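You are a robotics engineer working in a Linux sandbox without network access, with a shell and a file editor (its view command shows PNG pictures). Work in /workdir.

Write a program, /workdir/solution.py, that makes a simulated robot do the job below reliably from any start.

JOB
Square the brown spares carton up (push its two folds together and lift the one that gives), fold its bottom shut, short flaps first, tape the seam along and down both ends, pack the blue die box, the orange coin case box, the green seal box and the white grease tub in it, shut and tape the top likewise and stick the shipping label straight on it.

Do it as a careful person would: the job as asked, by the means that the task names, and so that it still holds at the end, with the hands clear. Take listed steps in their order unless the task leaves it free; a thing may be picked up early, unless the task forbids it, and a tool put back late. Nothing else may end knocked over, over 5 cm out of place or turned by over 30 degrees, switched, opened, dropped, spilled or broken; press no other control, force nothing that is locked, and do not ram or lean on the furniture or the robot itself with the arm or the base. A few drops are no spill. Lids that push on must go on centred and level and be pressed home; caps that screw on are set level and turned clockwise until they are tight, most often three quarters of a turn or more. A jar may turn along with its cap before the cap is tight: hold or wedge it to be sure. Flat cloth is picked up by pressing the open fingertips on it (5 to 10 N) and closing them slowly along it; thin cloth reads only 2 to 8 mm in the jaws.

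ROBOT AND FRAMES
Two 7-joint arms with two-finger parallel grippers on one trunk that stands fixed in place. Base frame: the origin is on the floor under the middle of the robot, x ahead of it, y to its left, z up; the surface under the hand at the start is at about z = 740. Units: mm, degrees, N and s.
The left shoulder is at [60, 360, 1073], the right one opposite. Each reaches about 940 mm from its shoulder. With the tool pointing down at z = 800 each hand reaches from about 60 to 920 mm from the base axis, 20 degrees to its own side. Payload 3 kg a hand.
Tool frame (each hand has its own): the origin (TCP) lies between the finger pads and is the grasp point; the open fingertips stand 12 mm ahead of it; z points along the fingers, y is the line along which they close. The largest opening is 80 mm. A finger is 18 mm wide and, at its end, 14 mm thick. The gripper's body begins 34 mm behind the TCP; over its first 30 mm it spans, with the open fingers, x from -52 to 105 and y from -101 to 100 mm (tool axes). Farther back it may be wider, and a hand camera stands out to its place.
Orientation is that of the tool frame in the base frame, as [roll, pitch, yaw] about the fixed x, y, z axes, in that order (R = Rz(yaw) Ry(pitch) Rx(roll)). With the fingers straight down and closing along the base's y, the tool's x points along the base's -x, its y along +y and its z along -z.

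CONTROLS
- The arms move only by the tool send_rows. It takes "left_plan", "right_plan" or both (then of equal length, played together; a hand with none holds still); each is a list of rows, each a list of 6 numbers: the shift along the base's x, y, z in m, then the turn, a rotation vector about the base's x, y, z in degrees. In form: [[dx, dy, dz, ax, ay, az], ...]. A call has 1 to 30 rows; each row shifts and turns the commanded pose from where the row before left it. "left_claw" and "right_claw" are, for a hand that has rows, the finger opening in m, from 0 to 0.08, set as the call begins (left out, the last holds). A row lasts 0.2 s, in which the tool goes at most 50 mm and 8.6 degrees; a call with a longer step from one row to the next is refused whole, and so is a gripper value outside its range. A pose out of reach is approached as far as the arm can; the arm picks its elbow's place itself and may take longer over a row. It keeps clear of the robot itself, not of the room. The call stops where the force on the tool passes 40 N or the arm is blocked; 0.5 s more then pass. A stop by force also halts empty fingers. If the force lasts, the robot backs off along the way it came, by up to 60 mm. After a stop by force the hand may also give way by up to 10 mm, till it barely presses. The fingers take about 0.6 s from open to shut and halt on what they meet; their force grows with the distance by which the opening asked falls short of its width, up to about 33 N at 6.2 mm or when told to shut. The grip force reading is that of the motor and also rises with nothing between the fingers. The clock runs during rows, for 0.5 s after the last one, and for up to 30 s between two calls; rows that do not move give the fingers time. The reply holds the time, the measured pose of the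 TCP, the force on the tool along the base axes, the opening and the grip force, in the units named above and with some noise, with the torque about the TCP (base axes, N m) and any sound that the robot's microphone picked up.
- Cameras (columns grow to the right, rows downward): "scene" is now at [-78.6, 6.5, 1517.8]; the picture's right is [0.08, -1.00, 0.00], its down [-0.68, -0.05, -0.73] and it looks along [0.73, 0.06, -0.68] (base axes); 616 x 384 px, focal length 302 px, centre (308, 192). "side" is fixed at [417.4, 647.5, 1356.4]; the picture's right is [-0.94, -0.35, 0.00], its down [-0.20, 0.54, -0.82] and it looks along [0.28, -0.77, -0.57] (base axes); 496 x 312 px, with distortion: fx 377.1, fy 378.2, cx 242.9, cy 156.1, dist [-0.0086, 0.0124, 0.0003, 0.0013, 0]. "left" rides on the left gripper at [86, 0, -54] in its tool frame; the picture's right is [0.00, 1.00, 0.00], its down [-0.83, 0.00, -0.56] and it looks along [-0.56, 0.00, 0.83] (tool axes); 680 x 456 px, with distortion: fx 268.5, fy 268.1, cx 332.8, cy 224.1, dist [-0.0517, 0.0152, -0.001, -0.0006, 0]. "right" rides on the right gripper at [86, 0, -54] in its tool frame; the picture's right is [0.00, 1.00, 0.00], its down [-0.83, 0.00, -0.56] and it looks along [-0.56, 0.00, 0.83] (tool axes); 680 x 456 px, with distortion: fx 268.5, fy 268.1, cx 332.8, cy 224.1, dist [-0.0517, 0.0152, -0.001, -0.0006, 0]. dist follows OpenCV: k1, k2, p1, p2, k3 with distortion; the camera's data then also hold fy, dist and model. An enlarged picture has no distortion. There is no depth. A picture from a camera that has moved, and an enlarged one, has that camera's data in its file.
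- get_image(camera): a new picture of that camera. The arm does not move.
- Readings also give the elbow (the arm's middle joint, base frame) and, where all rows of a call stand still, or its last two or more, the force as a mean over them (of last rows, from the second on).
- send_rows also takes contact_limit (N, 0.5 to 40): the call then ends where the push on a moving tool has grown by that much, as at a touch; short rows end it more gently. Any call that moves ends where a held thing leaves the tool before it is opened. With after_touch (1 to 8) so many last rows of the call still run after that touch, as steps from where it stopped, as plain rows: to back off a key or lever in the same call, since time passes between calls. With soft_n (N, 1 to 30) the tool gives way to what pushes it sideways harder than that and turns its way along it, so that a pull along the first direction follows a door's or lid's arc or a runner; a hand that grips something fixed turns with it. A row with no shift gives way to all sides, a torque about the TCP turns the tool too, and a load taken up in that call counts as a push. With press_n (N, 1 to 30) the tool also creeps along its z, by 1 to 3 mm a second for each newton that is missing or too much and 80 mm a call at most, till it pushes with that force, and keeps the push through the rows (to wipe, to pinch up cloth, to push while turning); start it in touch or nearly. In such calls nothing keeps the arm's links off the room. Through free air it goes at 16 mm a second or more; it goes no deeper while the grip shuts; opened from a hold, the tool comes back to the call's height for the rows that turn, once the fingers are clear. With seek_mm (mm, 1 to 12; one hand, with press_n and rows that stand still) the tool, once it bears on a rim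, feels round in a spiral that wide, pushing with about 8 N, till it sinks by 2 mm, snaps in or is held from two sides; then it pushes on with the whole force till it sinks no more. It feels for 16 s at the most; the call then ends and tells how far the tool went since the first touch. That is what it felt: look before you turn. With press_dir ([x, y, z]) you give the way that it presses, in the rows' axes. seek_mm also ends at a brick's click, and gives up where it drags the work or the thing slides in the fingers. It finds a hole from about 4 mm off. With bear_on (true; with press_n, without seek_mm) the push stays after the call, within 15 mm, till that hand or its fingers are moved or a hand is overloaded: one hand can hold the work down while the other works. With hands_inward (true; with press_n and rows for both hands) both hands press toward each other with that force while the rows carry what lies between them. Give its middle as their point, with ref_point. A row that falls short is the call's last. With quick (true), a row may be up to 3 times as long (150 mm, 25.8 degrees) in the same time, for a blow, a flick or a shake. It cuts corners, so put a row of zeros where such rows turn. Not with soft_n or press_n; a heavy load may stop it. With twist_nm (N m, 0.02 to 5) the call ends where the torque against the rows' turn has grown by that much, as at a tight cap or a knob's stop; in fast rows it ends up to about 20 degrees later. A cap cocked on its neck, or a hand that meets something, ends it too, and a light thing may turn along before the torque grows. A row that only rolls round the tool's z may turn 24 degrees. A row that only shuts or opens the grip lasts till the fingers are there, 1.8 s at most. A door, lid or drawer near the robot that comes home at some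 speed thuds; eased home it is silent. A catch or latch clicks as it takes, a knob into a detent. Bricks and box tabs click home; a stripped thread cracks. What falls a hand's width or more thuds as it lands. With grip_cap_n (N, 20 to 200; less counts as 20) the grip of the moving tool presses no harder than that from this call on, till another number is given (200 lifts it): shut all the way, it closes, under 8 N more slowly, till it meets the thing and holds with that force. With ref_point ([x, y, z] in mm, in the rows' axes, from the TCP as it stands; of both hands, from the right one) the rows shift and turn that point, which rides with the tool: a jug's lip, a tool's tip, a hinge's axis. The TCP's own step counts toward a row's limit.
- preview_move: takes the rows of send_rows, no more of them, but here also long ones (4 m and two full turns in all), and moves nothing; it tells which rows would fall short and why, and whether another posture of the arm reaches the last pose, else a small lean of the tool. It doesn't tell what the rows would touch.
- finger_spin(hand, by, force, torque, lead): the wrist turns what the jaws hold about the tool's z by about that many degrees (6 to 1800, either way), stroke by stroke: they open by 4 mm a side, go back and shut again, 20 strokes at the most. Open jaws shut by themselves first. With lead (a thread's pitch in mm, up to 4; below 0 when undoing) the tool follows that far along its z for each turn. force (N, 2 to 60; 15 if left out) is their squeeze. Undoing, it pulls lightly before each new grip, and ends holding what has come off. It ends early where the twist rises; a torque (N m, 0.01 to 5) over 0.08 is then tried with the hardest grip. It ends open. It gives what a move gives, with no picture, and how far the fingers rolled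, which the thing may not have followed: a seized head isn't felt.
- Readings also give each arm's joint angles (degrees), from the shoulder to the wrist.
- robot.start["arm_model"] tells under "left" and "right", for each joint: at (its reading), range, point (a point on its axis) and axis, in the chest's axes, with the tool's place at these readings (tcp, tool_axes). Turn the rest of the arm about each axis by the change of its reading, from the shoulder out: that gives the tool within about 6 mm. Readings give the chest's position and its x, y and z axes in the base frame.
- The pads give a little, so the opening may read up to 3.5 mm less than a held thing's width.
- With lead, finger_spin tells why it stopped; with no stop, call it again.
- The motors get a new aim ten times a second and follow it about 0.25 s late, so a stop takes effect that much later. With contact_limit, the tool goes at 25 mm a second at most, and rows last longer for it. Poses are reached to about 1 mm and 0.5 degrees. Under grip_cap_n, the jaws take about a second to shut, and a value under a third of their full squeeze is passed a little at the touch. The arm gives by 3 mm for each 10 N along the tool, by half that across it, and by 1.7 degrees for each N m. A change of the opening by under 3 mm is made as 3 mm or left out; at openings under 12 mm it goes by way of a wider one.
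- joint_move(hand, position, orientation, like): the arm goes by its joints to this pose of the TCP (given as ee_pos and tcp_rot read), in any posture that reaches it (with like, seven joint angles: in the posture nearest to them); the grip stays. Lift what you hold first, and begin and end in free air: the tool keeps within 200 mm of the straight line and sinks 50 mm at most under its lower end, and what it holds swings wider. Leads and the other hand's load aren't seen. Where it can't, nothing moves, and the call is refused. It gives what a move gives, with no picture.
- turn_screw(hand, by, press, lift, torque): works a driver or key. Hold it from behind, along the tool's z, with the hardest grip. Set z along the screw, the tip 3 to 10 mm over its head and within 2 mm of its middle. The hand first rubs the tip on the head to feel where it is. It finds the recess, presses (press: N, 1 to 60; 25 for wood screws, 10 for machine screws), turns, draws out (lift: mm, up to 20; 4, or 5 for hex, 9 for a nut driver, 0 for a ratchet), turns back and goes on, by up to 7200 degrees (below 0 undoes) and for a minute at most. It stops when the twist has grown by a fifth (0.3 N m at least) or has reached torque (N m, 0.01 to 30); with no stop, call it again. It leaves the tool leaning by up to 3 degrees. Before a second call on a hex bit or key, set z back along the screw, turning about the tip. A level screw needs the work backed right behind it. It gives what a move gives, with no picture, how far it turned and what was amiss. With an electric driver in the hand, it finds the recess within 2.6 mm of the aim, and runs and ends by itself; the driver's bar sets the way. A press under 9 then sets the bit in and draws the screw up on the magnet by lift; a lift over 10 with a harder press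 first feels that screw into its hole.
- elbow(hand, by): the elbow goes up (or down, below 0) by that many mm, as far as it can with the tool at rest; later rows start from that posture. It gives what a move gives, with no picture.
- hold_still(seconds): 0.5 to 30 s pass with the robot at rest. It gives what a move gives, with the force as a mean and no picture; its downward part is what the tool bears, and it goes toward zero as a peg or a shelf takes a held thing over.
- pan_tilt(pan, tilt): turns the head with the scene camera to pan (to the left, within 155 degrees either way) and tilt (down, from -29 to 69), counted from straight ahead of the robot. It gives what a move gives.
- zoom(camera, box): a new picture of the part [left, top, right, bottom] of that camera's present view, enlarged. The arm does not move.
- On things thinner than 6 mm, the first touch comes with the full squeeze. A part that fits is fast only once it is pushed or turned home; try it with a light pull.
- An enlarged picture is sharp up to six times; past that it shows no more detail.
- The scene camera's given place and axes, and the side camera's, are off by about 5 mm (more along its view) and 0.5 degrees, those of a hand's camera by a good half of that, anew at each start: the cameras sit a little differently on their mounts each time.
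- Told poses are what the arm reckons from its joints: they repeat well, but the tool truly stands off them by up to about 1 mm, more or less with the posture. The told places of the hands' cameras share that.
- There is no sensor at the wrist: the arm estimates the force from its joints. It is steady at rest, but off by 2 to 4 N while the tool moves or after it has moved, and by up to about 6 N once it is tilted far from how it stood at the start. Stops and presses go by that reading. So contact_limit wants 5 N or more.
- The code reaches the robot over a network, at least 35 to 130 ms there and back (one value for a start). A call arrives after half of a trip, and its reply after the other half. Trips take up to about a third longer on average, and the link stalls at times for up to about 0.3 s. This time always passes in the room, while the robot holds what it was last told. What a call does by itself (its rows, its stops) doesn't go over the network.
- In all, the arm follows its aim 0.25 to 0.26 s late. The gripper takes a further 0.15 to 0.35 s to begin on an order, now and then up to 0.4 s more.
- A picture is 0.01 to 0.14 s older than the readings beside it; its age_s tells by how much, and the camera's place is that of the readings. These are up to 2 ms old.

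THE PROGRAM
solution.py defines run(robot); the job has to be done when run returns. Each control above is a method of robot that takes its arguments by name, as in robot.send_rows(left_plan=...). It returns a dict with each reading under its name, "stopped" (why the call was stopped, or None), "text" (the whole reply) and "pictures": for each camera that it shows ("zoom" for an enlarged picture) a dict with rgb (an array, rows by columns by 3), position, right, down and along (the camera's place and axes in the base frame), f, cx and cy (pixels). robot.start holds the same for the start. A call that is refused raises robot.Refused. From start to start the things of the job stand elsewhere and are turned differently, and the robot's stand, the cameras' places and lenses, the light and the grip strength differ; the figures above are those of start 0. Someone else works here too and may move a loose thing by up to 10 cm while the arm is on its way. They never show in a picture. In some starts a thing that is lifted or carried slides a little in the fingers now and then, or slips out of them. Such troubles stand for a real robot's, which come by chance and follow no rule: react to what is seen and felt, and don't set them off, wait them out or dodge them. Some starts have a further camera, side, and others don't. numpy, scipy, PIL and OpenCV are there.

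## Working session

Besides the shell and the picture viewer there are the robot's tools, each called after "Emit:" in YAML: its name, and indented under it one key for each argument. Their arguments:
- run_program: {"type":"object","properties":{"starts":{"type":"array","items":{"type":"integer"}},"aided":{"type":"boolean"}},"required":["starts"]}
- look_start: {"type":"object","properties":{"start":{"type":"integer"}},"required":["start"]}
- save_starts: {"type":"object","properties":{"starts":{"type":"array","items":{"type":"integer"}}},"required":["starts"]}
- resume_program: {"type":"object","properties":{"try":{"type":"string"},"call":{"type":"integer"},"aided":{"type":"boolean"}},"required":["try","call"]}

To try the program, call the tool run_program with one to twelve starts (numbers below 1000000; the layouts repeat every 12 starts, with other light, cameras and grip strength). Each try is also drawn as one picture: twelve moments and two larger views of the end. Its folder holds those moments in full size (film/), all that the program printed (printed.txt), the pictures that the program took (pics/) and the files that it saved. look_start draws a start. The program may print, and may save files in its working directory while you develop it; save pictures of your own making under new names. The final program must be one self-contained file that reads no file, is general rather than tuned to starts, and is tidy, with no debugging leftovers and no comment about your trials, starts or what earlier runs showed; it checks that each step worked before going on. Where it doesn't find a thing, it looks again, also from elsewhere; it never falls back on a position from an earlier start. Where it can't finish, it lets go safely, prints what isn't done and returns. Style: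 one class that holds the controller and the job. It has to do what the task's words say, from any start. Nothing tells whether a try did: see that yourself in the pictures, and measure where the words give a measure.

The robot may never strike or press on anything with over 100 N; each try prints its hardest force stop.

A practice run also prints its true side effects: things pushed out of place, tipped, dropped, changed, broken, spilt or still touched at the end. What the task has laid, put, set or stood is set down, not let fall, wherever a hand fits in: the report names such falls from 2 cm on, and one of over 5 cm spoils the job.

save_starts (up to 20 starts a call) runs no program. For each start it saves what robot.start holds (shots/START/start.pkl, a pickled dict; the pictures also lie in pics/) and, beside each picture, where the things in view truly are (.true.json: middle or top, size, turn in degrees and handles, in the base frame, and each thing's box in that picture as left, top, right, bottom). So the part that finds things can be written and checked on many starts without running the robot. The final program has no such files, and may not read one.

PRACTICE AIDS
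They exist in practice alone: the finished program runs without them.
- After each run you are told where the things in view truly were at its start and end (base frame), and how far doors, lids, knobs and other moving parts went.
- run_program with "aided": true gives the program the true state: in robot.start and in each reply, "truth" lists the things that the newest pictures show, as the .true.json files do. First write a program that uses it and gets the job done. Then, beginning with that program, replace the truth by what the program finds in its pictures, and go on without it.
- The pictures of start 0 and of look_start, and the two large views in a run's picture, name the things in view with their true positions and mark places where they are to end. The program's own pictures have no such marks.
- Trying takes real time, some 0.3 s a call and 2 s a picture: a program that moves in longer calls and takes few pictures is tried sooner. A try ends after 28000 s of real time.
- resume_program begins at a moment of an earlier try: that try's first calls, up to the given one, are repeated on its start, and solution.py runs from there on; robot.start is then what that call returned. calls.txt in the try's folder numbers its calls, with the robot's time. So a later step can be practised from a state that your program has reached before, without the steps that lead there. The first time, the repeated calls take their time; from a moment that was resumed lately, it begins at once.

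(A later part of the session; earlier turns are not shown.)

```bash
cd /workdir/v2; cat e_tape.py
```

```text
    # ------------------------------------------------------------------ taping

    def see_gun(self, near, from_here=True):
        """The point at which the gun is gripped and the way that it points, looked for around near."""
        def finder(view):
            grade, *place = self.search([view], 'red', ['red'], GUN, range(-180, 180, 6), 900,
                                        lambda point: self.on_table(point - 40 * X) or self.on_table(point))
            self.last = grade
            return place if grade > 0.7 else None

        above = vec(min(near[0] - 40, 720), near[1], TABLE + 180)
        spots = [None] * from_here + [above + vec(*offset) for offset in ((0, 0, 0), (-60, -110, 100), (-60, 110, 100))]
        x, y, yaw = self.find('tape gun', 'right', spots, finder)
        self.gun_near = vec(x, y, GUN_HEIGHT)
        return self.gun_near, wrap(yaw)

    def grip_gun(self, point, yaw):
        """Closes the right hand on the gun's handle and returns where the gun lies, or None after a miss."""
        def grasp():
            options = [(point - back * heading(yaw), tilt, back) for back in (0, 15, 30, 45, 60, 80) for tilt in (0, -7)]
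            return next((option for option in options if self.reaches('right', option[0], 180 + yaw, option[1], stretch=716)), options[-1])

        for _ in range(3):
            grip, tilt, back = grasp()
            self.swing('right', grip + 60 * Z, 180 + yaw, tilt, claw=80)
            last, (point, yaw) = point, self.see_gun(point)
            if np.linalg.norm(point - last) < 15:
                point = point + heading(yaw) * ((last - point) @ heading(yaw)) / 2
                break
        grip, tilt, back = grasp()
        self.go('right', (grip + 45 * Z, tilted(180 + yaw, tilt)), claw=52)
        self.go('right', (grip, None, 5), contact_limit=14, rest=1)
        if np.linalg.norm(self.pose('right')[0] - grip) < 5 and 19 < self.grip('right', 0, grip_cap_n=200) < 25:
            if not back:
                self.load, self.dropped = ('right', 'gun'), False
                return point, yaw
            self.shift('right', -(back + 5) * unit(at_height(grip - SHOULDERS['right'], 0)) + 3 * Z, step=6, rest=1)
        self.grip('right', 52)
        self.rise('right', TABLE + 130)
        self.grip('right', 80)
        return None

    def take_gun(self):
        """Finds the gun, grips it by its handle, close to its head, and brings it next to the carton."""
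        for _ in range(5):
            place = self.grip_gun(*self.see_gun(self.gun_near, False))
            if place is None:
                continue
            self.gun_place = self.gun_place or place
            self.gun_shift, self.gun_droop = np.zeros(3), 0.0
            self.rise('right', GUN_HEIGHT + 30)
            if self.holds_gun():
                self.swing('right', vec(700, -480, GUN_HEIGHT + 40), 180)
            if self.holds_gun():
                return
        raise RuntimeError('cannot take the tape gun')

    def holds_gun(self):
        if self.load and (self.dropped or self.opening('right') < 12):
            self.load, self.dropped = None, False
            self.gun_near = self.pose('right')[0]
            self.gun_near[1] = min(self.gun_near[1], WORK_Y - 220)
            self.grip('right', 80)
        return self.load is not None

    def lay_gun(self, point, yaw):
        """Lays the gun down with its handle at point, unless it slips out on the way."""
        self.go('right', (vec(640, -450, TABLE + 300), DOWN), rest=1)
        if self.holds_gun():
            self.handle_in_hand()
            rotation = tilted(180 + yaw, 0) @ turn(Y, -self.gun_droop)
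            point = point - rotation @ (self.gun_shift * Z)
            while not self.reaches('right', point, 180 + yaw, -self.gun_droop, stretch=718):
                point = point - 4 * X
            self.go('right', (point + 55 * Z, rotation))
        if self.holds_gun():
            self.lower('right', point, 52)
            self.gun_near = point
            self.go('right', (point + 55 * Z, None, 20))

    def put_gun_back(self):
        """Lays the gun down where it was found, and looks whether it lies there."""
        for _ in range(4):
            self.lay_gun(*self.gun_place)
            point, yaw = self.see_gun(self.gun_near, False)
            middle, wanted = (p + 20 * heading(a) for p, a in ((point, yaw), self.gun_place))
            if np.linalg.norm(middle - wanted) < 35 and abs(wrap(yaw - self.gun_place[1])) < 18:
                return
            self.take_gun()
        raise RuntimeError('the tape gun is not back in its place')

    def gun_pose(self, point, rake):
        """The hand's pose with the roller's middle at point and the handle rake above the way it rolls."""
        ahead = -self.along
        rotation = frame(np.cross(ahead, Z), cos(rake) * ahead + sin(rake) * Z)
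        tool = rotation @ turn(Y, -self.gun_droop)
        return point - rotation @ ROLLER - tool @ self.gun_shift, tool

    def roll(self, top, *stations, **options):
        """Takes the roller through stations (along the seam from its middle, above the top, rake)."""
        path = [self.gun_pose(at_height(self.mid + self.along * u, top + z), rake) for u, z, rake in stations]
        arrived = self.go('right', *path, rest=2, **options)
        self.need(self.holds_gun(), 'the tape gun has slipped out')
        self.need(arrived or 'contact_limit' in options, 'the tape gun has met something')

    def hold_beside_seam(self, top):
        """Moves the left hand from the seam to the rim of the left flap, out of the gun's way."""
        rotation = frame(-sin(35) * self.across - cos(35) * Z, self.across)
        point = at_height(self.mid - 30 * self.along + 64 * self.across, top + 5.5)
        self.go('left', (self.aim['left'][0] + 30 * Z - 20 * self.along, None, 10),
                (point + 120 * self.across - 80 * self.along + 50 * Z, rotation), rest=2)
        self.settle('left')
        self.go('left', (point + 20 * self.across + 30 * Z, rotation), (point + 14 * Z, None, 10), (point, None, 3), claw=80, rest=1)

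    def listen(self, stretch):
        """Notes the stretch as taped if tape has just been heard to run; returns whether it is taped."""
        if 'rip' in self.heard:
            self.taped.add(stretch)
        self.heard = ''
        return stretch in self.taped

    def tape_end(self, stretch, top, side, first, last, rake):
        """Rolls along the far (side 1) or near (side -1) end wall between two heights, harder till the tape runs."""
        wall = LENGTH / 2 + BOARD + ROLLER_RADIUS
        for push in (9, 14, 19):
            self.roll(top, (side * (wall + 8), first, rake), (side * (wall - push), first, rake), step=3)
            self.heard = ''
            self.roll(top, (side * (wall - push - 3), last, rake), step=4.5)
            if self.listen(stretch):
                return
            self.roll(top, (side * (wall + 8), last, rake), step=8)

    def touch_down(self, top, unloaded):
        """Sets the roller on the far end of the top, and learns from the touch how far the gun has slid in the hand."""
        end, radius, holding = LENGTH / 2 + BOARD, ROLLER_RADIUS, self.aim['left']
        self.roll(top, (end + 6, 0, 90), (end + 6, radius + 12, 90), (end - 6, radius + 12, 90), step=5)
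        self.roll(top, (end - 6, radius - 16, 90), step=1.5, contact_limit=6)
        expected, _ = self.gun_pose(at_height(self.mid + self.along * (end - 6), top + radius - 3), 90)
        self.gun_shift[0] -= (self.pose('right')[0] - expected)[2]
        self.go('left', holding, step=3)
        for _ in range(4):
            self.roll(top, (end - 12, radius - 3, 90), step=1.5)
            missing = 9 - (self.force('right') - unloaded)[2]
            if abs(missing) < 2:
                break
            self.gun_shift[0] += np.clip(missing / 2.7, -2.5, 2.5)

    def lay_tape(self, top):
        """Rolls the tape up the far end, along the seam and down the near end, and parts it.

        Notes in taped the stretches on which tape was heard to come off the gun.
        """
        end, radius = LENGTH / 2 + BOARD, ROLLER_RADIUS
        self.go('right', (vec(700, -450, TABLE + 260), DOWN))
        self.need(self.holds_gun(), 'the tape gun has slipped out')
        self.roll(top, (end + 35, 70, 90))
        self.settle('right')
        self.handle_in_hand()
        self.need(self.gun_droop < 12, 'the tape gun hangs askew')
        self.roll(top, (end + 26, 20, 90), (end + 24, -TAB, 90), step=20)
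        unloaded = self.force('right')
        self.tape_end('far end', top, 1, -TAB, -10, 90)
        self.touch_down(top, unloaded)
        self.heard = ''
        self.roll(top, (-8, radius - 3, 90), step=6)
        self.listen('far half')
        self.hold_beside_seam(top)
        self.roll(top, *[(u, radius - np.interp(u, [-100, -8], [4.5, 3]), np.interp(u, [-100, -8], [40, 90]))
                         for u in span(-18, 8 - end, 10)], step=8, spin=3)
        self.listen('near half')
        self.roll(top, (-end - 4, 9, 37), (-end - 16, 5, 31), (-end - 19, -6, 26), step=3, spin=2)
        self.tape_end('near end', top, -1, -8, -TAB, 26)
        self.roll(top, (-end - 20, -TAB, 28), step=5)
        self.roll(top, (-end - 60, -52, 48), (-end - 110, -50, 70), (-end - 165, -30, 90), step=20, spin=6)
        self.roll(top, (-end - 150, 60, 90))

    def tape_seen(self, top):
        """Whether a look from the robot's side shows the tape along the seam and well down the near end."""
        end, height = LENGTH / 2 + BOARD, top - TABLE
        self.go('left', (self.aim['left'][0] + 120 * self.across, None))
        self.go('right', (at_height(self.mid - 130 * self.along - 60 * self.across, top + 125), tilted(180 + self.yaw, -15)), rest=2)
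        view = self.look('right')
        stretches = [cloud((8 - end, end - 8), (-12, 12), (height, height)), cloud((-end, -end), (-12, 12), (height - 42, height - 8))]
        shares = [sample(view, evidence(view, 'tape'), points) for points in placed(stretches, *self.mid[:2], self.yaw)]
        self.last = [np.mean(s > 0) for s in shares], [np.mean(np.isfinite(s)) for s in shares]
        return all(np.sum(values > 0) > 0.85 * np.sum(np.isfinite(values)) for values in shares)
```

```bash
cd /workdir/v2; cat f_goods.py
```

```text
    # ------------------------------------------------------------------ goods

    def goods_in(self, views, colour, within):
        """One of the goods on the table: its point, yaw and size, or None. From two views it may lie on any side."""
        length, width, height = GOODS[colour]
        if colour == 'red':
            sizes = [GOODS[colour], (width, height, length)]
            fits = [self.search(views, colour, [colour], LID, [0], 500, within)]
            if len(views) > 1 and fits[0][0] < 0.8:
                fits = [self.search(views, colour, [colour, 'white'], tub, range(-180, 180, 20), 100, within, 16) for tub in TUBS]
        else:
            sizes = [(length, width, height), (length, height, width), (width, height, length)]
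            fits = [self.search(views, colour, [colour, 'white'], box(size), range(-90, 90, 20), 300, within, 18)
                    for size in sizes[:1 if len(views) == 1 else 3]]
        index = np.argmax([grade + 0.02 * (index == 0) for index, (grade, *_) in enumerate(fits)])
        grade, x, y, yaw = fits[index]
        self.last = [f[0] for f in fits]
        if grade > (0.72 if len(views) == 1 else 0.55):
            return SimpleNamespace(point=vec(x, y, TABLE), yaw=yaw, size=sizes[index], flat=index == 0,
                                   round=colour == 'red' and index == 0)
        return None

    def see_goods(self, colour, spots=None, hand='left'):
        """Finds one of the goods, near where it was last if it has been seen before."""
        last, views = self.goods.get(colour), []

        def within(point):
            near = np.linalg.norm((point - last.point)[:2]) < 130 * (len(views) + 0.2) if last else point[1] < 420
            return self.on_table(point) and near and point[1] > -300

        def finder(view):
            views.insert(0, view)
            upright = self.goods_in([view], colour, within) if last is None or last.flat else None
            return upright or (self.goods_in(views[:2], colour, within) if len(views) > 1 else None)

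        if spots is None:
            above = vec(min(last.point[0] - 30, 690), last.point[1], TABLE + 230)
            spots = [None, above + vec(0, 60 * HANDS[hand], 0), above + vec(-40, -60 * HANDS[hand], 20), above + vec(-60, 90, 80)]
        self.goods[colour] = self.find(NAMES[colour], hand, spots, finder)
        return self.goods[colour]

    def obstacles(self, but=None):
        """The feeder, the leaflet, the carton and the other goods, as blocks on the table."""
        fold, way = self.label
        things = [SimpleNamespace(point=at_height(fold + 34 * way, TABLE), yaw=bearing(way), size=(146, 122, 76)),
                  SimpleNamespace(point=vec(self.edge + 520, -180, TABLE), yaw=0, size=(200, 600, 270))]
        if self.carton_block:
            offset, size = self.carton_block
            things.append(SimpleNamespace(point=self.mid + offset * self.along, yaw=self.yaw, size=size))
        return things + [thing for colour, thing in self.goods.items() if colour != but]

    def has_room(self, colour, point, camera, tilt, opening=80, roll=0):
        points = np.vstack([HAND, fingers(opening)]) @ tilted(camera, tilt, roll).T + point
        return not hits(points, self.obstacles(colour), 4) and points[:, 2].min() > TABLE + 1

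    def make_way(self, hand):
        """Draws the other hand aside, unless it is there already."""
        other, = set(HANDS) - {hand}
        if HANDS[other] * self.aim[other][0][1] < 380:
            self.rise(other, TABLE + 200)
            self.swing(other, vec(600, 460 * HANDS[other], TABLE + 300), 180)

    def hover(self, hand, colour, plan):
        """Goes above the pose that plan makes of one of the goods, till a new look leaves that pose unchanged."""
        pose = plan(self.goods[colour])
        for _ in range(4):
            if pose is None:
                break
            old_pose, old = pose, self.goods[colour]
            self.make_way(hand)
            self.rise(hand, TABLE + 150)
            self.swing(hand, at_height(pose.point, max(pose.point[2] + 85, TABLE + 150)), pose.camera, pose.tilt, pose.roll, claw=80)
            self.go(hand, (pose.point + 85 * Z, None), rest=1)
            new = self.see_goods(colour, hand=hand)
            turned = 0 if new.round else wrap(new.yaw - old.yaw, 180)
            if np.linalg.norm(new.point - old.point) < 4 and abs(turned) < 4 and new.size == old.size:
                pose.point, pose.camera = pose.point + new.point - old.point, pose.camera + turned
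            else:
                pose = plan(new)
            if pose and np.linalg.norm(pose.point - old_pose.point) < 25 and abs(pose.camera - old_pose.camera) < 25:
                self.swing(hand, pose.point + 85 * Z, pose.camera, pose.tilt, pose.roll)
                return pose
        return None

    def pick(self, hand, colour, plan):
        """Takes one of the goods by the grasp that plan makes of it, and returns that grasp.

        Returns None, with the hand empty and raised, if there is no grasp or it has failed.
        """
        grasp = self.hover(hand, colour, plan)
        if grasp is None:
            return None
        self.go(hand, (grasp.point + 42 * Z, None, 20), claw=grasp.opening)
        self.go(hand, (grasp.point, None, 5), contact_limit=12, rest=1)
        if np.linalg.norm(self.pose(hand)[0] - grasp.point) < 6 and abs(self.grip(hand, 0, grip_cap_n=200) - grasp.width) < 5:
            self.load, self.dropped = (hand, colour), False
            return grasp
        self.grip(hand, 80)
        self.rise(hand, TABLE + 150)
        self.see_goods(colour, hand=hand)
        return None

    def rise(self, hand, z):
        point = self.aim[hand][0]
        return point[2] >= z or self.go(hand, (point + min(20, z - point[2]) * Z, None, 10), (at_height(point, z), None))

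    def lower(self, hand, point, opening):
        """Lowers what the hand holds till it rests, at point or on something above it, and lets go."""
        for limit in (7, 11):
            slow = at_height(point, min(point[2] + 16, self.aim[hand][0][2]))
            self.go(hand, (slow, None, 5), (point - 4 * Z, None, 3), contact_limit=limit, rest=1)
            if self.dropped or self.pose(hand)[0][2] < point[2] + 12:
                break
        self.grip(hand, opening)
        self.load = None

    def lost(self, hand, colour):
        """Whether what the hand held has slipped out; if so, it is taken to lie below the hand."""
        if self.opening(hand) > 20 and not self.dropped:
            return False
        self.load, self.dropped = None, False
        self.goods[colour].point, self.goods[colour].flat = at_height(self.pose(hand)[0], TABLE), False
        self.grip(hand, 80)
        return True

    def wish(self, hand, colour):
        """Where the left hand parks one of the goods, and where the right hand passes it on."""
        return vec(self.edge + 85, PARKING[colour] if hand == 'left' else 90, TABLE)

    def free_places(self, colour, wish):
        """Places on the bare table with room for one of the goods, nearest to wish first."""
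        bare = evidence(self.overview, 'table')
        others = self.obstacles(colour)
        places = block(self.edge + vec(85, 60, 120, 150, 175), np.arange(60, 620, 10), (TABLE,))
        for place in sorted(places, key=lambda p: np.linalg.norm((p - wish) * (1.5, 1, 0))):
            area = cloud((-42, 42), (-38, 38), (1, 1)) + place
            clutter = place[1] > 380 and np.mean(sample(self.overview, bare, area) < 0) > 0.3
            if (wish[1] < PARKING_FROM or place[1] >= PARKING_FROM) and not clutter and not hits(area, others, 0):
                yield place

    def parking_grasp(self, hand, colour, thing, wish):
        """The easiest way for a hand to take one of the goods and to put it near wish, lying and turned for packing."""
        length, width, height = thing.size
        tip_over = 60 * (height > LYING)
        square = WORK_YAW - 90 if not PACKING[colour][0] else WORK_YAW
        if thing.round:
            grips = [(0, camera, width, 0) for camera in range(-60, 405, 15)]
        else:
            grips = [(abs(skew) + 25 * (side % 2), thing.yaw + 90 * side + skew, thing.size[1 - side % 2], square + 90 * side)
                     for side in range(-3, 7) for skew in (0, -18, 18) if side % 2 == 0 or length < 72 and not skew]
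        options = [(cost + 1.2 * tilt + 0.15 * abs(camera - 190), camera, tilt, across, ending)
                   for cost, camera, across, ending in grips for tilt in (0, 15, 30, 45) if tilt - tip_over > -35]
        places = None
        for _, camera, tilt, across, ending in sorted(options):
            point = thing.point + max(height - 16, 17.5 + 3 * (tilt > 0)) * Z
            opening = min(80, across + 28)
            if not (self.reaches(hand, point, camera, tilt) and self.has_room(colour, point, camera, tilt, opening)):
                continue
            places = places or list(itertools.islice(self.free_places(colour, wish), 60))[::4]
            endings = [camera, 180, 90, 0, 360] if thing.round else sorted(ending + 180 * np.arange(-4, 4), key=lambda e: abs(e - camera))
            for place, end in itertools.product(places, endings):
                goal, lean = at_height(place, point[2] - tip_over / 4), tilt - tip_over
                if self.reaches(hand, goal, end, lean) and self.has_room(colour, goal, end, lean, min(80, across + 14)):
                    return SimpleNamespace(point=point, camera=camera, tilt=tilt, roll=0, width=across, opening=opening,
                                           goal=goal, end=end, lean=lean)
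        return None

    def sliding_touch(self, hand, colour, thing):
        """A way to slide one of the goods under the shut fingertips to where it can be gripped."""
        length, width, height = thing.size
        others = self.obstacles(colour)
        outline = drum(0, 0, 24, (1,)) if thing.round else cloud((-length / 2, length / 2), (-width / 2, width / 2), (1, 1))
        outline = outline @ turn(Z, thing.yaw).T + thing.point
        postures = sorted(itertools.product(range(-45, 405, 15), (0, 15, -15, 30, -28, 45), (0, -15, 15, -28, 28)),
                          key=lambda p: 0.15 * abs(p[0] - 190) + abs(p[1]) + abs(p[2]))
        for distance, direction in itertools.product((70, 100, 45), (180, 155, 205, 130, 230, 105, 255, 270, 90)):
            offset = distance * heading(direction)
            moved = SimpleNamespace(**{**vars(thing), 'point': thing.point + offset})
            if (moved.point[0] < self.edge + 50 or any(hits(outline + offset * share, others, 3) for share in (0.4, 0.7, 1))
                    or not any(self.parking_grasp(other, colour, moved, self.wish(other, colour)) for other in HANDS)):
                continue
            for camera, tilt, roll in postures:
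                tips = block((-9, 9), (-14, 14), (12,)) @ tilted(camera, tilt, roll).T
                lowest = tips[tips[:, 2] < tips[:, 2].min() + 0.1].mean(axis=0)
                point = thing.point + (height - 3) * Z - 5 * heading(direction) - lowest
                if all(self.reaches(hand, p, camera, tilt, roll) and self.has_room(colour, p, camera, tilt, 0, roll)
                       for p in (point, point + offset / 2, point + offset)):
                    return SimpleNamespace(point=point, camera=camera, tilt=tilt, roll=roll, offset=offset)
        return None

    def slide_goods(self, hand, colour):
        """Draws one of the goods out of a tight spot; returns False if this hand has no way to."""
        if self.sliding_touch(hand, colour, self.goods[colour]) is None:
            return False
        touch = self.hover(hand, colour, lambda thing: self.sliding_touch(hand, colour, thing))
        if touch:
            self.go(hand, (touch.point + 40 * Z, None, 20), (touch.point + 10 * Z, None, 10), claw=0)
            if self.go(hand, (touch.point, None, 2), (touch.point + touch.offset, None, 6), rest=1):
                self.goods[colour].point = self.goods[colour].point + touch.offset
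            self.rise(hand, TABLE + 150)
            self.grip(hand, 80)
            self.see_goods(colour, hand=hand)
        return True

    def carry_height(self, colour, grasp):
        """The least lift at which the hand and its load pass over everything on the way."""
        load = cloud((-45, 45), (-45, 45), (0, 0))
        for lift in (30, 58, 95):
            for share in np.linspace(0, 1, 14):
                point = grasp.point + (grasp.goal - grasp.point) * share + lift * Z
                camera = grasp.camera + (grasp.end - grasp.camera) * share
                points = np.vstack([HAND @ tilted(camera, grasp.tilt).T + point, load + at_height(point, TABLE + lift - 8)])
                if hits(points, self.obstacles(colour), 6):
                    break
            else:
                break
        return lift

    def shift_goods(self, hand, colour, wish):
        """Stands one of the goods near wish; returns False if this hand has no way to take it."""
        def plan(thing):
            return self.parking_grasp(hand, colour, thing, wish)

        if plan(self.goods[colour]) is None:
            return False
        grasp = self.pick(hand, colour, plan)
        if grasp:
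            lift = self.carry_height(colour, grasp) * Z
            if self.rise(hand, (grasp.point + lift)[2]) or not self.dropped:
                self.swing(hand, at_height(grasp.goal, grasp.point[2]) + lift, grasp.end, grasp.lean, step=35)
            if not self.lost(hand, colour):
                self.lower(hand, grasp.goal, min(80, grasp.width + 14))
                self.goods[colour].point = at_height(grasp.goal, TABLE)
            self.go(hand, (self.aim[hand][0] + 30 * Z, None, 15), (at_height(self.aim[hand][0], TABLE + 150), None), rest=2)
            self.see_goods(colour, hand=hand)
        return True

    def clear_goods(self):
        """Stands the goods in a row on the left, out of the way of the hands that work on the carton."""
        def carry(hand, colour):
            return self.shift_goods(hand, colour, self.wish(hand, colour))

        for _ in range(18):
            waiting = sorted((colour for colour, thing in self.goods.items() if thing.point[1] < PARKING_FROM - 15),
                             key=lambda colour: -self.goods[colour].point[1])
            if not waiting:
                return
            for means, hand in itertools.product((carry, self.slide_goods), HANDS):
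                if any(means(hand, colour) for colour in waiting if hand == 'left' or self.goods[colour].point[1] < 60):
                    break
            else:
                raise RuntimeError('neither hand can take the ' + NAMES[waiting[0]])
        raise RuntimeError('the goods cannot be moved aside')

    def packing_grasp(self, colour, thing):
        """The grasp that packing needs, with the camera on the right, or None if the thing does not allow it."""
        long_side, tilt, _, off, depth, _ = PACKING[colour]
        ideal = 270 + WORK_YAW
        camera = ideal if thing.round else ideal + wrap(thing.yaw + 90 * long_side - ideal, 180)
        point = thing.point + (thing.size[2] - depth) * Z + off * heading(camera)
        if thing.size[2] < LYING and self.reaches('left', point, camera, tilt) and self.has_room(colour, point, camera, tilt):
            return SimpleNamespace(point=point, camera=camera, tilt=tilt, roll=0, width=thing.size[0 if long_side else 1], opening=80)

    def in_carton(self, view, colour):
        """Where one of the goods lies in the carton (along the seam, to the left of it), or None."""
        base = self.packed_height.get(PACKING[colour][5], 0)
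        z = FLOOR + base + GOODS[colour][2]
        for point in blobs(view, evidence(view, colour), z, 250):
            u, v = (point - self.mid) @ self.along, (point - self.mid) @ self.across
            if abs(u) < LENGTH / 2 - 10 and abs(v) < WIDTH / 2:
                return u, v
        return None

    def pack_one(self, colour):
        """Lays one of the goods in its place in the carton; returns whether it is in there.

        The tub shows no colour when it lies upside down, so it counts once it has been let go inside.
        """
        _, tilt, slot, off, depth, below = PACKING[colour]
        if self.packing_grasp(colour, self.goods[colour]) is None:
            self.need(self.shift_goods('left', colour, vec(self.edge + 85, 400, TABLE)), 'cannot take the ' + NAMES[colour])
            return False
        grasp = self.pick('left', colour, lambda thing: self.packing_grasp(colour, thing))
        if grasp is None:
            return False
        height = self.goods[colour].size[2]
        goal = at_height(self.mid + (slot - off) * self.across, FLOOR + self.packed_height.get(below, 0) + height - depth)
        level = RIM_UPRIGHT + FLAP + 30
        rotation = tilted(270 + self.yaw, tilt)
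        self.go('left', (grasp.point + 20 * Z, None, 10), (grasp.point + 65 * Z, None),
                (at_height(self.mid + 230 * self.across, level), rotation), (at_height(goal, level), None), step=35, rest=1)
        laid = not self.lost('left', colour)
        if laid:
            self.go('left', (at_height(goal, level - 35), None, 15))
            self.lower('left', goal, min(80, grasp.width + 14))
            self.go('left', (at_height(self.aim['left'][0], level - 40), None, 12))
        self.go('left', (at_height(self.aim['left'][0], level + 40), None))
        self.go('left', (at_height(self.mid + 25 * self.across, level + 40), rotation), claw=80, rest=2)
        place = self.in_carton(self.look('left'), colour)
        self.shift('left', 330 * self.across)
        if place is None and not (laid and colour == 'red'):
            self.see_goods(colour)
            return False
        self.packed_height[colour] = height if place and np.hypot(place[0], place[1] - slot) < 35 else 0
        del self.goods[colour]
        return True

    def pack(self):
        for colour in PACKING:
            for _ in range(6):
                if self.pack_one(colour):
                    break
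            else:
                raise RuntimeError(f'the {NAMES[colour]} does not get into the carton')
        self.see_standing(RIM_UPRIGHT, 0, min(self.flaps))
```

```bash
cd /workdir/v2; cat g_label.py truth.py
```

```text
    # ------------------------------------------------------------------ label

    def push_aside(self):
        """Slides the shut carton to the right, to give the hand room in front of the feeder."""
        rotation = frame(-sin(40) * self.across - cos(40) * Z, self.across)
        target = vec(self.edge + WORK_INSET + 5, WORK_Y - 110, TABLE)
        start = at_height(self.mid + self.across * (WIDTH / 2 + 32), TABLE + 60)
        finish = at_height(target + self.across * (WIDTH / 2 + 17), start[2])
        self.go('left', (start + 130 * Z, rotation), (start, None, 25), (start - 15 * self.across, None, 5),
                (finish, None, 14), (finish + 30 * self.across + 20 * Z, None, 20),
                (finish + 60 * self.across + 150 * Z, None), claw=80)
        self.mid = target

    @staticmethod
    def label_pose(fold, way, tilt, skew):
        """The hand's pose when the label's stiff end rises by tilt from the line at fold, and lies askew in the hand."""
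        slope = way * cos(tilt) - Z * sin(tilt)
        side = np.cross(Z, way)
        rotation = frame(slope * cos(skew) + side * sin(skew), side)
        return fold - slope * 29, rotation

    def see_label(self):
        above = vec(min(self.label[0][0] - 60, 720), self.label[0][1], TABLE + 260)
        self.label = self.find('label', 'left', [above, above + vec(-50, 70, 50), above + vec(-20, -70, 50)], self.label_in)
        fold, way = self.label
        return fold, way, max(0.0, bearing(fold - SHOULDERS['left']) + 30 - bearing(way))

    def draw_label(self, top):
        """Draws the label from its feeder by the free end, and returns its skew in the hand."""
        fold, way, skew = self.see_label()
        point, rotation = self.label_pose(fold - 100 * way, way, 32, skew)
        carton = SimpleNamespace(point=self.mid, yaw=self.yaw, size=(LENGTH + 8, WIDTH + 8, top - TABLE))
        if any(hits(HAND @ rotation.T + point + ahead * way, [carton], 22) for ahead in (0, 50, 100)):
            self.home('right')
            self.push_aside()
            self.see_standing(RIM_UPRIGHT, 90, 90)
            fold, way, skew = self.see_label()
        self.home('right')

        def pose(back, above):
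            return self.label_pose(fold - back * way + above * Z, way, 32, skew)

        self.go('left', pose(40, 90), pose(35, 0), (*pose(0, 0), 6), claw=60)
        self.grip('left', 0, grip_cap_n=200)
        self.go('left', pose(15, 5), pose(70, 25), (*pose(100, top + 110 - fold[2]), 25), step=6)
        return skew

    def lay_label(self, top, skew):
        """Lays the label beside the tape, along the seam, far end first, and draws the fingers off it."""
        u = self.along
        place = at_height(self.mid + LABEL_ASIDE * self.across - LABEL_FOLD * u, top)
        path = [self.label_pose(place + ahead * u + above * Z, u, tilt, skew) for ahead, above, tilt in
                ((29, 100, 35), (29, 64, 35), (27, 56, 35), (17, 45, 38), (8, 30, 44), (2, 14, 50), (0, 3, 53))]
        self.go('left', path[0], step=25, rest=3)
        self.go('left', *path[1:], step=3, spin=3, rest=4)
        self.grip('left', 14)
        self.go('left', (path[-1][0] - 40 * u, None), (path[-1][0] - 70 * u + 50 * Z, None, 12), step=3)

    def regrip_label(self, view):
        """If the label has stuck to a finger of the open hand, lets it hang straight and shuts the hand on it."""
        point, rotation = view.hand
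        shown = sample(view, filled(evidence(view, 'white')), cloud((-15, 25), (-38, -38), (45, 80)) @ rotation.T + point)
        if np.mean(shown > 0) < 0.5:
            return False
        self.home('right')
        self.go('left', (self.aim['left'][0] + 60 * Z, None), rest=50)
        self.grip('left', 0)
        return True

    def label_on_carton(self, views, top):
        """The label's middle and its angle to the seam, if it lies on the carton."""
        grade, x, y, yaw = self.search(views, 'white', ['white'], label(top), range(-90, 90, 15), 2500,
                                       lambda point: np.linalg.norm((point - self.mid)[:2]) < 110)
        return (vec(x, y, top), wrap(yaw - self.yaw, 180)) if grade > 0.7 else None

    def press_label(self, middle, angle):
        """Dabs the label down with both fingertips, from one end to the other."""
        path = []
        for ahead in (45, 15, -15, -45):
            point = middle + ahead * heading(self.yaw + angle) + 10 * Z
            path += [(point + 9 * Z, None, 12), (point, None, 3), (point, None), (point + 9 * Z, None, 6)]
        self.go('left', (self.aim['left'][0] + 200 * self.across + 60 * Z, None))
        self.go('right', (path[0][0] + 50 * Z, tilted(180 + self.yaw + angle, 0)), *path, (path[-1][0] + 60 * Z, None), claw=36)

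    def stick_label(self):
        top, in_hand = RIM_UPRIGHT + BOARD, False
        for _ in range(4):
            self.lay_label(top, 0 if in_hand else self.draw_label(top))
            views = self.watch(top + 40)
            found = self.label_on_carton(views, top)
            if found:
                self.press_label(*found)
                self.need(abs(found[1]) < 10, f'the label is {found[1]:.0f} degrees askew')
                return
            in_hand = self.regrip_label(views[0])
        raise RuntimeError('the label is not on the carton')

    # ------------------------------------------------------------------ the job

    def square_up(self):
        """Brings the flat carton to the work place, opens it and stands it up with its bottom flaps on top."""
        for _ in range(6):
            above = vec(min(self.mid[0] - 40, 700), self.mid[1] - 60, TABLE + 290)
            self.see_flat([above, above + vec(-50, -90, 40), above + vec(-50, 90, 40)])
            if np.linalg.norm(self.mid - vec(self.edge + WORK_INSET, WORK_Y - 10, TABLE)) > 22 or abs(self.yaw + 90) > 7:
                self.drag_flat()
                continue
            self.open_flat()
            lean = self.see_carton(self.watch(TABLE + 200), tube, (0,), (8,))
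            if lean is not None and abs(lean[0]) < 20:
                break
        else:
            raise RuntimeError('the carton does not open')
        self.carton_block = None

    def stand_carton(self):
        self.stand_up()
        self.see_standing(RIM_INVERTED)
        self.centre_carton(RIM_INVERTED)

    def centre_carton(self, rim):
        """Brings the open carton to the work place."""
        for _ in range(4):
            self.swing_round()
            self.see_standing(rim)
            if np.linalg.norm(self.mid - vec(self.edge + WORK_INSET, WORK_Y, TABLE)) < 25 and abs(self.yaw - WORK_YAW) < 8:
                return
        raise RuntimeError('the carton does not come to the work place')

    def shut(self, rim):
        """Folds the upper flaps, short ones first, and leaves the left hand holding them down."""
        for _ in range(3):
            before = self.mid
            self.fold_short_flaps(rim)
            self.see_standing(rim, 90, min(self.flaps))
            if np.linalg.norm(self.mid - before) < 20 and self.fold_long_flaps(rim):
                return
            self.see_standing(rim, 90, 0)
        raise RuntimeError('the flaps do not fold')

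    def pass_gun(self, top):
        """Takes the gun, rolls it over the seam and lays it back; after a mishap, it begins again."""
        for _ in range(5):
            self.take_gun()
            try:
                self.lay_tape(top)
                return self.put_gun_back()
            except RuntimeError:
                self.draw_back('right')
            if self.holds_gun():
                self.put_gun_back()
        raise RuntimeError('the tape gun does not get over the seam')

    def tape(self, rim):
        """Tapes the seam that the left hand holds down, till the tape has been heard to run and is seen."""
        self.taped = set()
        for attempt in range(3):
            if attempt:
                self.see_standing(rim, 90, 60)
                self.need(self.fold_long_flaps(rim), 'the long flaps jam')
            self.pass_gun(rim + BOARD)
            self.see_standing(rim, 90, 90)
            if self.tape_seen(rim + BOARD) and len(self.taped) == 4:
                return
        raise RuntimeError('the tape does not go on')

    def set_upright(self):
        self.turn_over()
        self.see_standing(RIM_UPRIGHT)
        self.spread_long_flaps()
        self.see_standing(RIM_UPRIGHT, 0, -60)

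    def steps(self):
        return [('look round', self.survey),
                ('move the goods aside', self.clear_goods),
                ('square the carton up', self.square_up),
                ('stand the carton up', self.stand_carton),
                ('fold the bottom shut', lambda: self.shut(RIM_INVERTED)),
                ('tape the bottom', lambda: self.tape(RIM_INVERTED)),
                ('turn the carton upright', self.set_upright),
                ('pack the goods', self.pack),
                ('fold the top shut', lambda: self.shut(RIM_UPRIGHT)),
                ('tape the top', lambda: self.tape(RIM_UPRIGHT)),
                ('stick the label on', self.stick_label)]

    def let_go(self):
        """Sets down what a hand still holds."""
        hand, thing = self.load or (None, None)
        if thing == 'gun':
            self.put_gun_back()
        elif thing:
            self.go(hand, (at_height(self.aim[hand][0], TABLE + 16), None, 5), contact_limit=7)
            self.grip(hand, 80)

    def work(self):
        steps = self.steps()
        try:
            while steps:
                steps[0][1]()
                steps.pop(0)
        except (RuntimeError, self.robot.Refused) as error:
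            print(f'Stopped because {error}. Not done: ' + '; '.join(name for name, _ in steps))
        try:
            self.let_go()
            self.home(*HANDS)
        except (RuntimeError, self.robot.Refused) as error:
            print(f'The hands are not clear because {error}.')

_log=open('log.txt','w')
def say(*a):
    _log.write(' '.join(str(x) for x in a)+'\n'); _log.flush()
np.set_printoptions(precision=1,suppress=True,linewidth=200)
KNOWN=('time:','chest','head pan','left joints allow','right joints allow','stops so far','heard')+tuple(h+k for h in('left_','right_') for k in('ee_pos','tcp_rot','ft_force','moment','grip_width','grasp_force','joint angles','elbow:','mean force'))
import sys
class Dev(CartonJob):
    loud=True
    def __init__(s,robot):
        s.T={}; s.n=0; s.cams={}; super().__init__(robot); s.take(robot.start)
    def take(s,d):
        for c,p in (d.get('pictures') or {}).items(): s.cams[c]=p
        for x in d.get('truth') or []: s.T[x['name'].replace('brown spares ','')]=dict(x,t=s.n)
    def call(s,name,**kw):
        s.n+=1; d=super().call(name,**kw); s.take(d)
        if name not in('get_image','zoom','preview_move'):
            odd=[l for l in d['text'].split('\n') if not l.startswith(KNOWN)]
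            if (odd or d['stopped']) and 'as much as was asked' not in str(odd): say('   !!',s.n,str(odd or d['stopped'])[:200])
        return d
    def move(s,paths,**kw):
        k=len(s.heard); ok=super().move(paths,**kw)
        if s.loud or not ok:
            f=sys._getframe(1)
            while f.f_code.co_name in('go','shift','grip'): f=f.f_back
            o=[]
            for h in paths:
                e=s.pose(h)[0]-s.aim[h][0]; o.append(f"{h[0]}{s.pose(h)[0].round().astype(int)}"+(f" e{e}" if np.abs(e).max()>2 else '')+(f" F{s.force(h).round().astype(int)}" if np.abs(s.force(h)).max()>3.5 else '')+f" w{s.opening(h):.0f}")
            say(f"#{s.n} {s.state['time']:.0f}s {f.f_code.co_name[:12]}",*o,s.heard[k:].replace('heard: ',''))
        return ok
    def q(s,*hs):
        for h in hs or HANDS: say('   q',h,np.round(s.state[h+'_joint angles']).astype(int))
    def pic(s,c='scene'): return s.call('get_image',camera=c)['pictures'][c]
    def peek(s,c,P,r):
        if c in HANDS:
            p,R=s.pose(c); A=R@np.column_stack([[0,1,0],[-.828,0,-.561],[-.561,0,.828]]); k=dict(position=p+R@vec(86,0,-54),right=A[:,0],down=A[:,1],along=A[:,2],f=268.5,cx=332.8,cy=224.1); W,H=680,456
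        else:
            k=s.cams.get(c) or s.pic(c); H,W=k['rgb'].shape[:2]
        d=np.array(P,float)-k['position']; z=d@k['along']; u=k['cx']+k['f']*(d@k['right'])/z; v=k['cy']+k['f']*(d@k['down'])/z
        half=min(W/2,k['f']*r/z); hh=half*H/W; u=np.clip(u,half,W-half); v=np.clip(v,hh,H-hh)
        return s.call('zoom',camera=c,box=[int(u-half),int(v-hh),int(u+half),int(v+hh)])
    def tell(s):
        t=s.T.get('carton',{}); say('   carton',t.get('centre'),'yaw',t.get('yaw'),'tilt',t.get('tilt'),t.get('t'),'|',' '.join(f"{''.join(w[0] for w in n.split()[1:])}={x['now']:.0f}"+('' if x['t']>=s.n-1 else '?') for n,x in sorted(s.T.items(),key=lambda kv:kv[0].split()[::-1]) if 'now' in x and abs(x['now'])>1.5 and n!='carton back wall'))
    NM={'blue':'blue die box','orange':'orange coin case box','green':'green seal box','red':'white grease tub'}
    def fresh(s,name):
        t=s.T.get(name); return t if t and t['t']>=s.n-1 else None
    def see_goods(s,colour,*a,**k):
        g=super().see_goods(colour,*a,**k); t=s.fresh(s.NM[colour])
        say('  see',colour,g.point[:2],'%.0f'%g.yaw,'' if g.flat else g.size,'g',*['%.2f'%x for x in s.last],*(['err',(g.point-t['centre'])[:2],'%.0f'%wrap(g.yaw-t['yaw'],180)*(colour!='red'),'tilt %s'%t['tilt'] if t['tilt'] else ''] if t else [])); return g
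    def see_flat(s,*a):
        super().see_flat(*a); t=s.fresh('carton'); say('  flat',s.mid[:2],'%.1f'%s.yaw,*(['err',(s.mid-t['centre'])[:2],'%.1f'%wrap(s.yaw-t['yaw'],180)] if t else []))
    def label_in(s,view):
        r=super().label_in(view); t=s.fresh('shipping label')
        if r and t: say('  label',r[0],'%.1f'%bearing(r[1]),'err',r[0]+19*r[1]-t['centre'],'%.1f'%wrap(bearing(r[1])-t['yaw']-90,180))
        return r
    def label_on_carton(s,*a):
        r=super().label_on_carton(*a); t=s.fresh('shipping label')
        if r: say('  label on: u %.0f v %.0f angle %.1f'%((r[0]-s.mid)@s.along,(r[0]-s.mid)@s.across,r[1]),t and (r[0]-t['centre'],wrap(t['yaw']+90-s.yaw,180),t['tilt'],t['foot_top_z']))
        return r
    def see_carton(s,views,shape,*a):
        r=super().see_carton(views,shape,*a); t=s.fresh('carton'); o=[]
        if t:
            f=at_height(t['centre'],TABLE); y=s.yaw+wrap(t['yaw']-s.yaw,180); d=s.mid-f
            o=['err u %.1f v %.1f yaw %.1f'%(d@heading(y),abs(d@heading(y+90))-76.7*(shape is not tube),s.yaw-y)]
        say('  carton',s.mid[:2],'%.1f'%s.yaw,r and np.array(r),'grade %.2f'%s.last,*o)
        if t: s.tell()
        return r
    def see_gun(s,*a):
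        p,y=super().see_gun(*a); t=s.fresh('red tape gun')
        say('  gun',p[:2],'%.1f'%y,'g%.2f'%s.last,*(['err',(p-GUN_GRIP*heading(t['yaw'])-t['handles'][0])[:2],'%.1f'%wrap(y-t['yaw'])] if t else [])); return p,y
    def handle_in_hand(j):
        super().handle_in_hand(); t=j.fresh('red tape gun'); o=[]
        if t:
            p,R=j.pose('right'); h=R.T@(vec(*t['handles'][0])-p); c=R.T@(vec(*t['centre'])-p); d=np.degrees(np.arctan2(c[2]-h[2],h[0]-c[0])); o=['true %.1f'%d,h-turn(Y,d)@vec(GUN_GRIP,0,0)]
        say('  in hand %.1f'%j.gun_droop,j.gun_shift,*o)
    def listen(s,k):
        n=s.heard.count('rip'); r=super().listen(k); say('  listen',k,n,r)
        if k=='near end': s.q('right')
        return r
    def tape_seen(s,*a):
        r=super().tape_seen(*a); say('  cover',r,np.round(np.array(s.last)*100).tolist()); return r
    def in_carton(s,view,c):
        r=super().in_carton(view,c); t=s.fresh(s.NM[c]); d=t and vec(*t['centre'])-s.mid
        say('  in carton',c,r and np.array(r),t and (vec(d@s.along,d@s.across),t['foot_top_z'],t['tilt'],round(wrap(t['yaw']-s.yaw,180)))); return r
import pickle,base64,traceback
def work(robot,first=0,last=99,state=None,loud=True):
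    j=Dev(robot); j.loud=loud
    if state: vars(j).update(pickle.loads(base64.b64decode(state)))
    if state and first<8 and first!=5: j.overview=j.look('left')
    try:
        for i,(name,step) in list(enumerate(j.steps()))[first:last+1]:
            pickle.dump({k:v for k,v in vars(j).items() if k not in('robot','state','overview','views','T','cams','loud')},open(f'cp{i}.pkl','wb'))
            say(f'== {i} {name} @{j.n} {j.state["time"]:.0f}s'); step()
        j.home(*HANDS); say('== done',j.state['time'])
    except Exception:
        say(traceback.format_exc()[-700:]); j.pic()
    return j
```

```bash
cd /workdir; v2/go; tail -3 solution.py; cat dev/dry.py | head -70; cat dev/sm dev/lg
```

```text
    return j
def run(robot):
    work(robot,0,99,None,True)
exec(open('/workdir/dev/off.py').read())
class Dry(Mock):
    class Refused(Exception): pass
    def __init__(s,k):
        super().__init__(k); s.st=dict(s.start,text='heard: rip',stopped=None); s.t=0; s.n=0
    def send_rows(s,**k):
        s.n+=1
        for h in HANDS:
            p=vec(*s.st[h+'_ee_pos']); R=Rotation.from_euler('xyz',s.st[h+'_tcp_rot'],degrees=True)
            rows=k.get(h+'_plan',[]); assert len(rows)<=30
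            for r in rows:
                assert np.isfinite(r).all() and np.linalg.norm(r[:3])<.0501 and np.linalg.norm(r[3:])<8.6,r
                p=p+vec(*r[:3])*1000; R=Rotation.from_rotvec(r[3:],degrees=True)*R
            s.st[h+'_ee_pos']=p; s.st[h+'_tcp_rot']=R.as_euler('xyz',degrees=True)
            if h+'_claw' in k: s.st[h+'_grip_width']=k[h+'_claw']*1000 or s.w
        return dict(s.st)
    def joint_move(s,**k): return dict(s.st)
    def get_image(s,camera): return dict(s.st)
r=Dry(0); j=CartonJob(r); vars(j).update(pickle.load(open('/workdir/runs/054_start10/cp5.pkl','rb'))); j.taped=set(); j.overview=j.look('left')
for h in HANDS: j.settle(h)
osc=j.see_carton
def sc(views,shape,extras=(),steps=()):
    placed(shape(*extras),0,0,0); return list(extras)
j.see_carton=sc; j.see_gun=lambda *a:(vec(725,-620,GUN_HEIGHT),17); j.handle_in_hand=lambda:None; tc=j.tape_seen; j.tape_seen=lambda *a:tc(*a) or 1
def sg(c,*a,**k): return j.goods[c]
j.see_goods=sg; ic=j.in_carton; j.in_carton=lambda *a:ic(*a) or (0,0); j.label_in=lambda v:j.label; lo=j.label_on_carton; j.label_on_carton=lambda *a:lo(*a) or (j.mid+110*Z,0)
ch=j.camera_heading; j.camera_heading=lambda h:180+wrap(bearing(j.aim[h][1][:,0])-180)
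op=j.pick
def pk(h,c,plan):
    r.w=plan(j.goods[c]).width; return op(h,c,plan)
j.pick=pk
for name,step in j.steps()[4:]:
    r.w=22; step(); print(name,r.n)
j.let_go()
#!/usr/bin/env python3
# summary of a batch
import sys,glob,re,numpy as np
for d in sorted(glob.glob(f'/workdir/runs/{sys.argv[1]}_start*'),key=lambda d:int(d.split('start')[1])):
    L=open(d+'/log.txt').read().split('\n'); o=[]; last={}; step=0; grades=[]
    for l in L:
        n=lambda s:[float(x) for x in re.findall(r'-?\d+\.?\d*',s)]
        if l.startswith('== done'): o.append('DONE %.0f'%n(l)[0])
        elif l.startswith('== '): step=int(l.split()[1])
        elif l.startswith('  see ') or l.startswith('  gun ') or l.startswith('  flat ') or l.startswith('  carton ') or l.startswith('  label ['):
            k=l.split()[1] if l.startswith('  see') else l.split()[0]; p=np.array(n(l)[:2])
            if k in last and np.linalg.norm(p-last[k])>18: o.append(f'{step}:{k}>{np.linalg.norm(p-last[k]):.0f}')
            last[k]=p
            g=re.search(r' g ?(\d\.\d+)|grade (\d\.\d+)',l)
            if g and float(g[1] or g[2])<(.75 if k=='gun' else .85): o.append(f'{step}:{k}g{g[1] or g[2]}')
            if 'tilt' in l and k!='carton': o.append(f'{step}:{k}-'+l[l.index('tilt'):])
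        elif l.startswith('#'):
            w=l.split()[2]
            if w in('lower','slide_goods') and step==1: last={k:v for k,v in last.items() if k!=cur}
            if w=='drag_flat': last.pop('flat',0)
            if w in('swing_round','carry_betwee','push_aside'): last.pop('carton',0)
            f=[abs(x) for m in re.findall(r'F\[([^\]]*)\]',l) for x in n(m)]
            if f and max(f)>19: o.append(f'{step}:F{max(f):.0f}@{w}')
        elif l.startswith('  listen') and ' 0 ' in l: o.append(f'{step}:'+l[9:])
        elif l.startswith('  cover'): o.append(f'{step}:c'+('+' if 'True' in l else '-')+'/'.join('%.0f'%x for x in n(l)[:2]))
        elif l.startswith('   !!'): o.append(f"{step}:#{l.split()[1]}"+('OOR' if 'out of reach' in l else 'SLIP' if 'left the tool' in l else l[12:90]))
        elif l.startswith('  label on'): o.append(l[2:].split('(')[0].replace('label on: ','L '))
        elif re.match(r'\w*(Error|Refused)',l) or 'Refused' in l: o.append(f'FAIL@{step} '+l[:110])
        elif l.startswith('  in carton') and 'None (' in l: o.append(l[2:24])
        if l.startswith('  see '): cur=l.split()[1]
    c=[]
    for x in o:
        y=re.sub(r'#\d+','',x)
        if c and c[-1][0]==y: c[-1][2]+=1
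        else: c.append([y,x,1])
    print(d.split('start')[1]+':',' '.join(x+(f'x{k}' if k>1 else '') for _,x,k in c)[:600])
#!/bin/bash
# lg run_start from_step [all]
F=$(ls -d /workdir/runs/$1*)/log.txt
if [ -n "$3" ]; then sed -n "/^== $2 /,\$p" $F; else sed -n "/^== $2 /,\$p" $F | grep -v '^#'; fi | grep -v '^ *File\|^ *[~^]\+$\|^    [a-z(]\|^$' | sed 's/out of reach, approached as far as the arm can/OOR/; s/; the commanded pose.*//' | cut -c1-170
```

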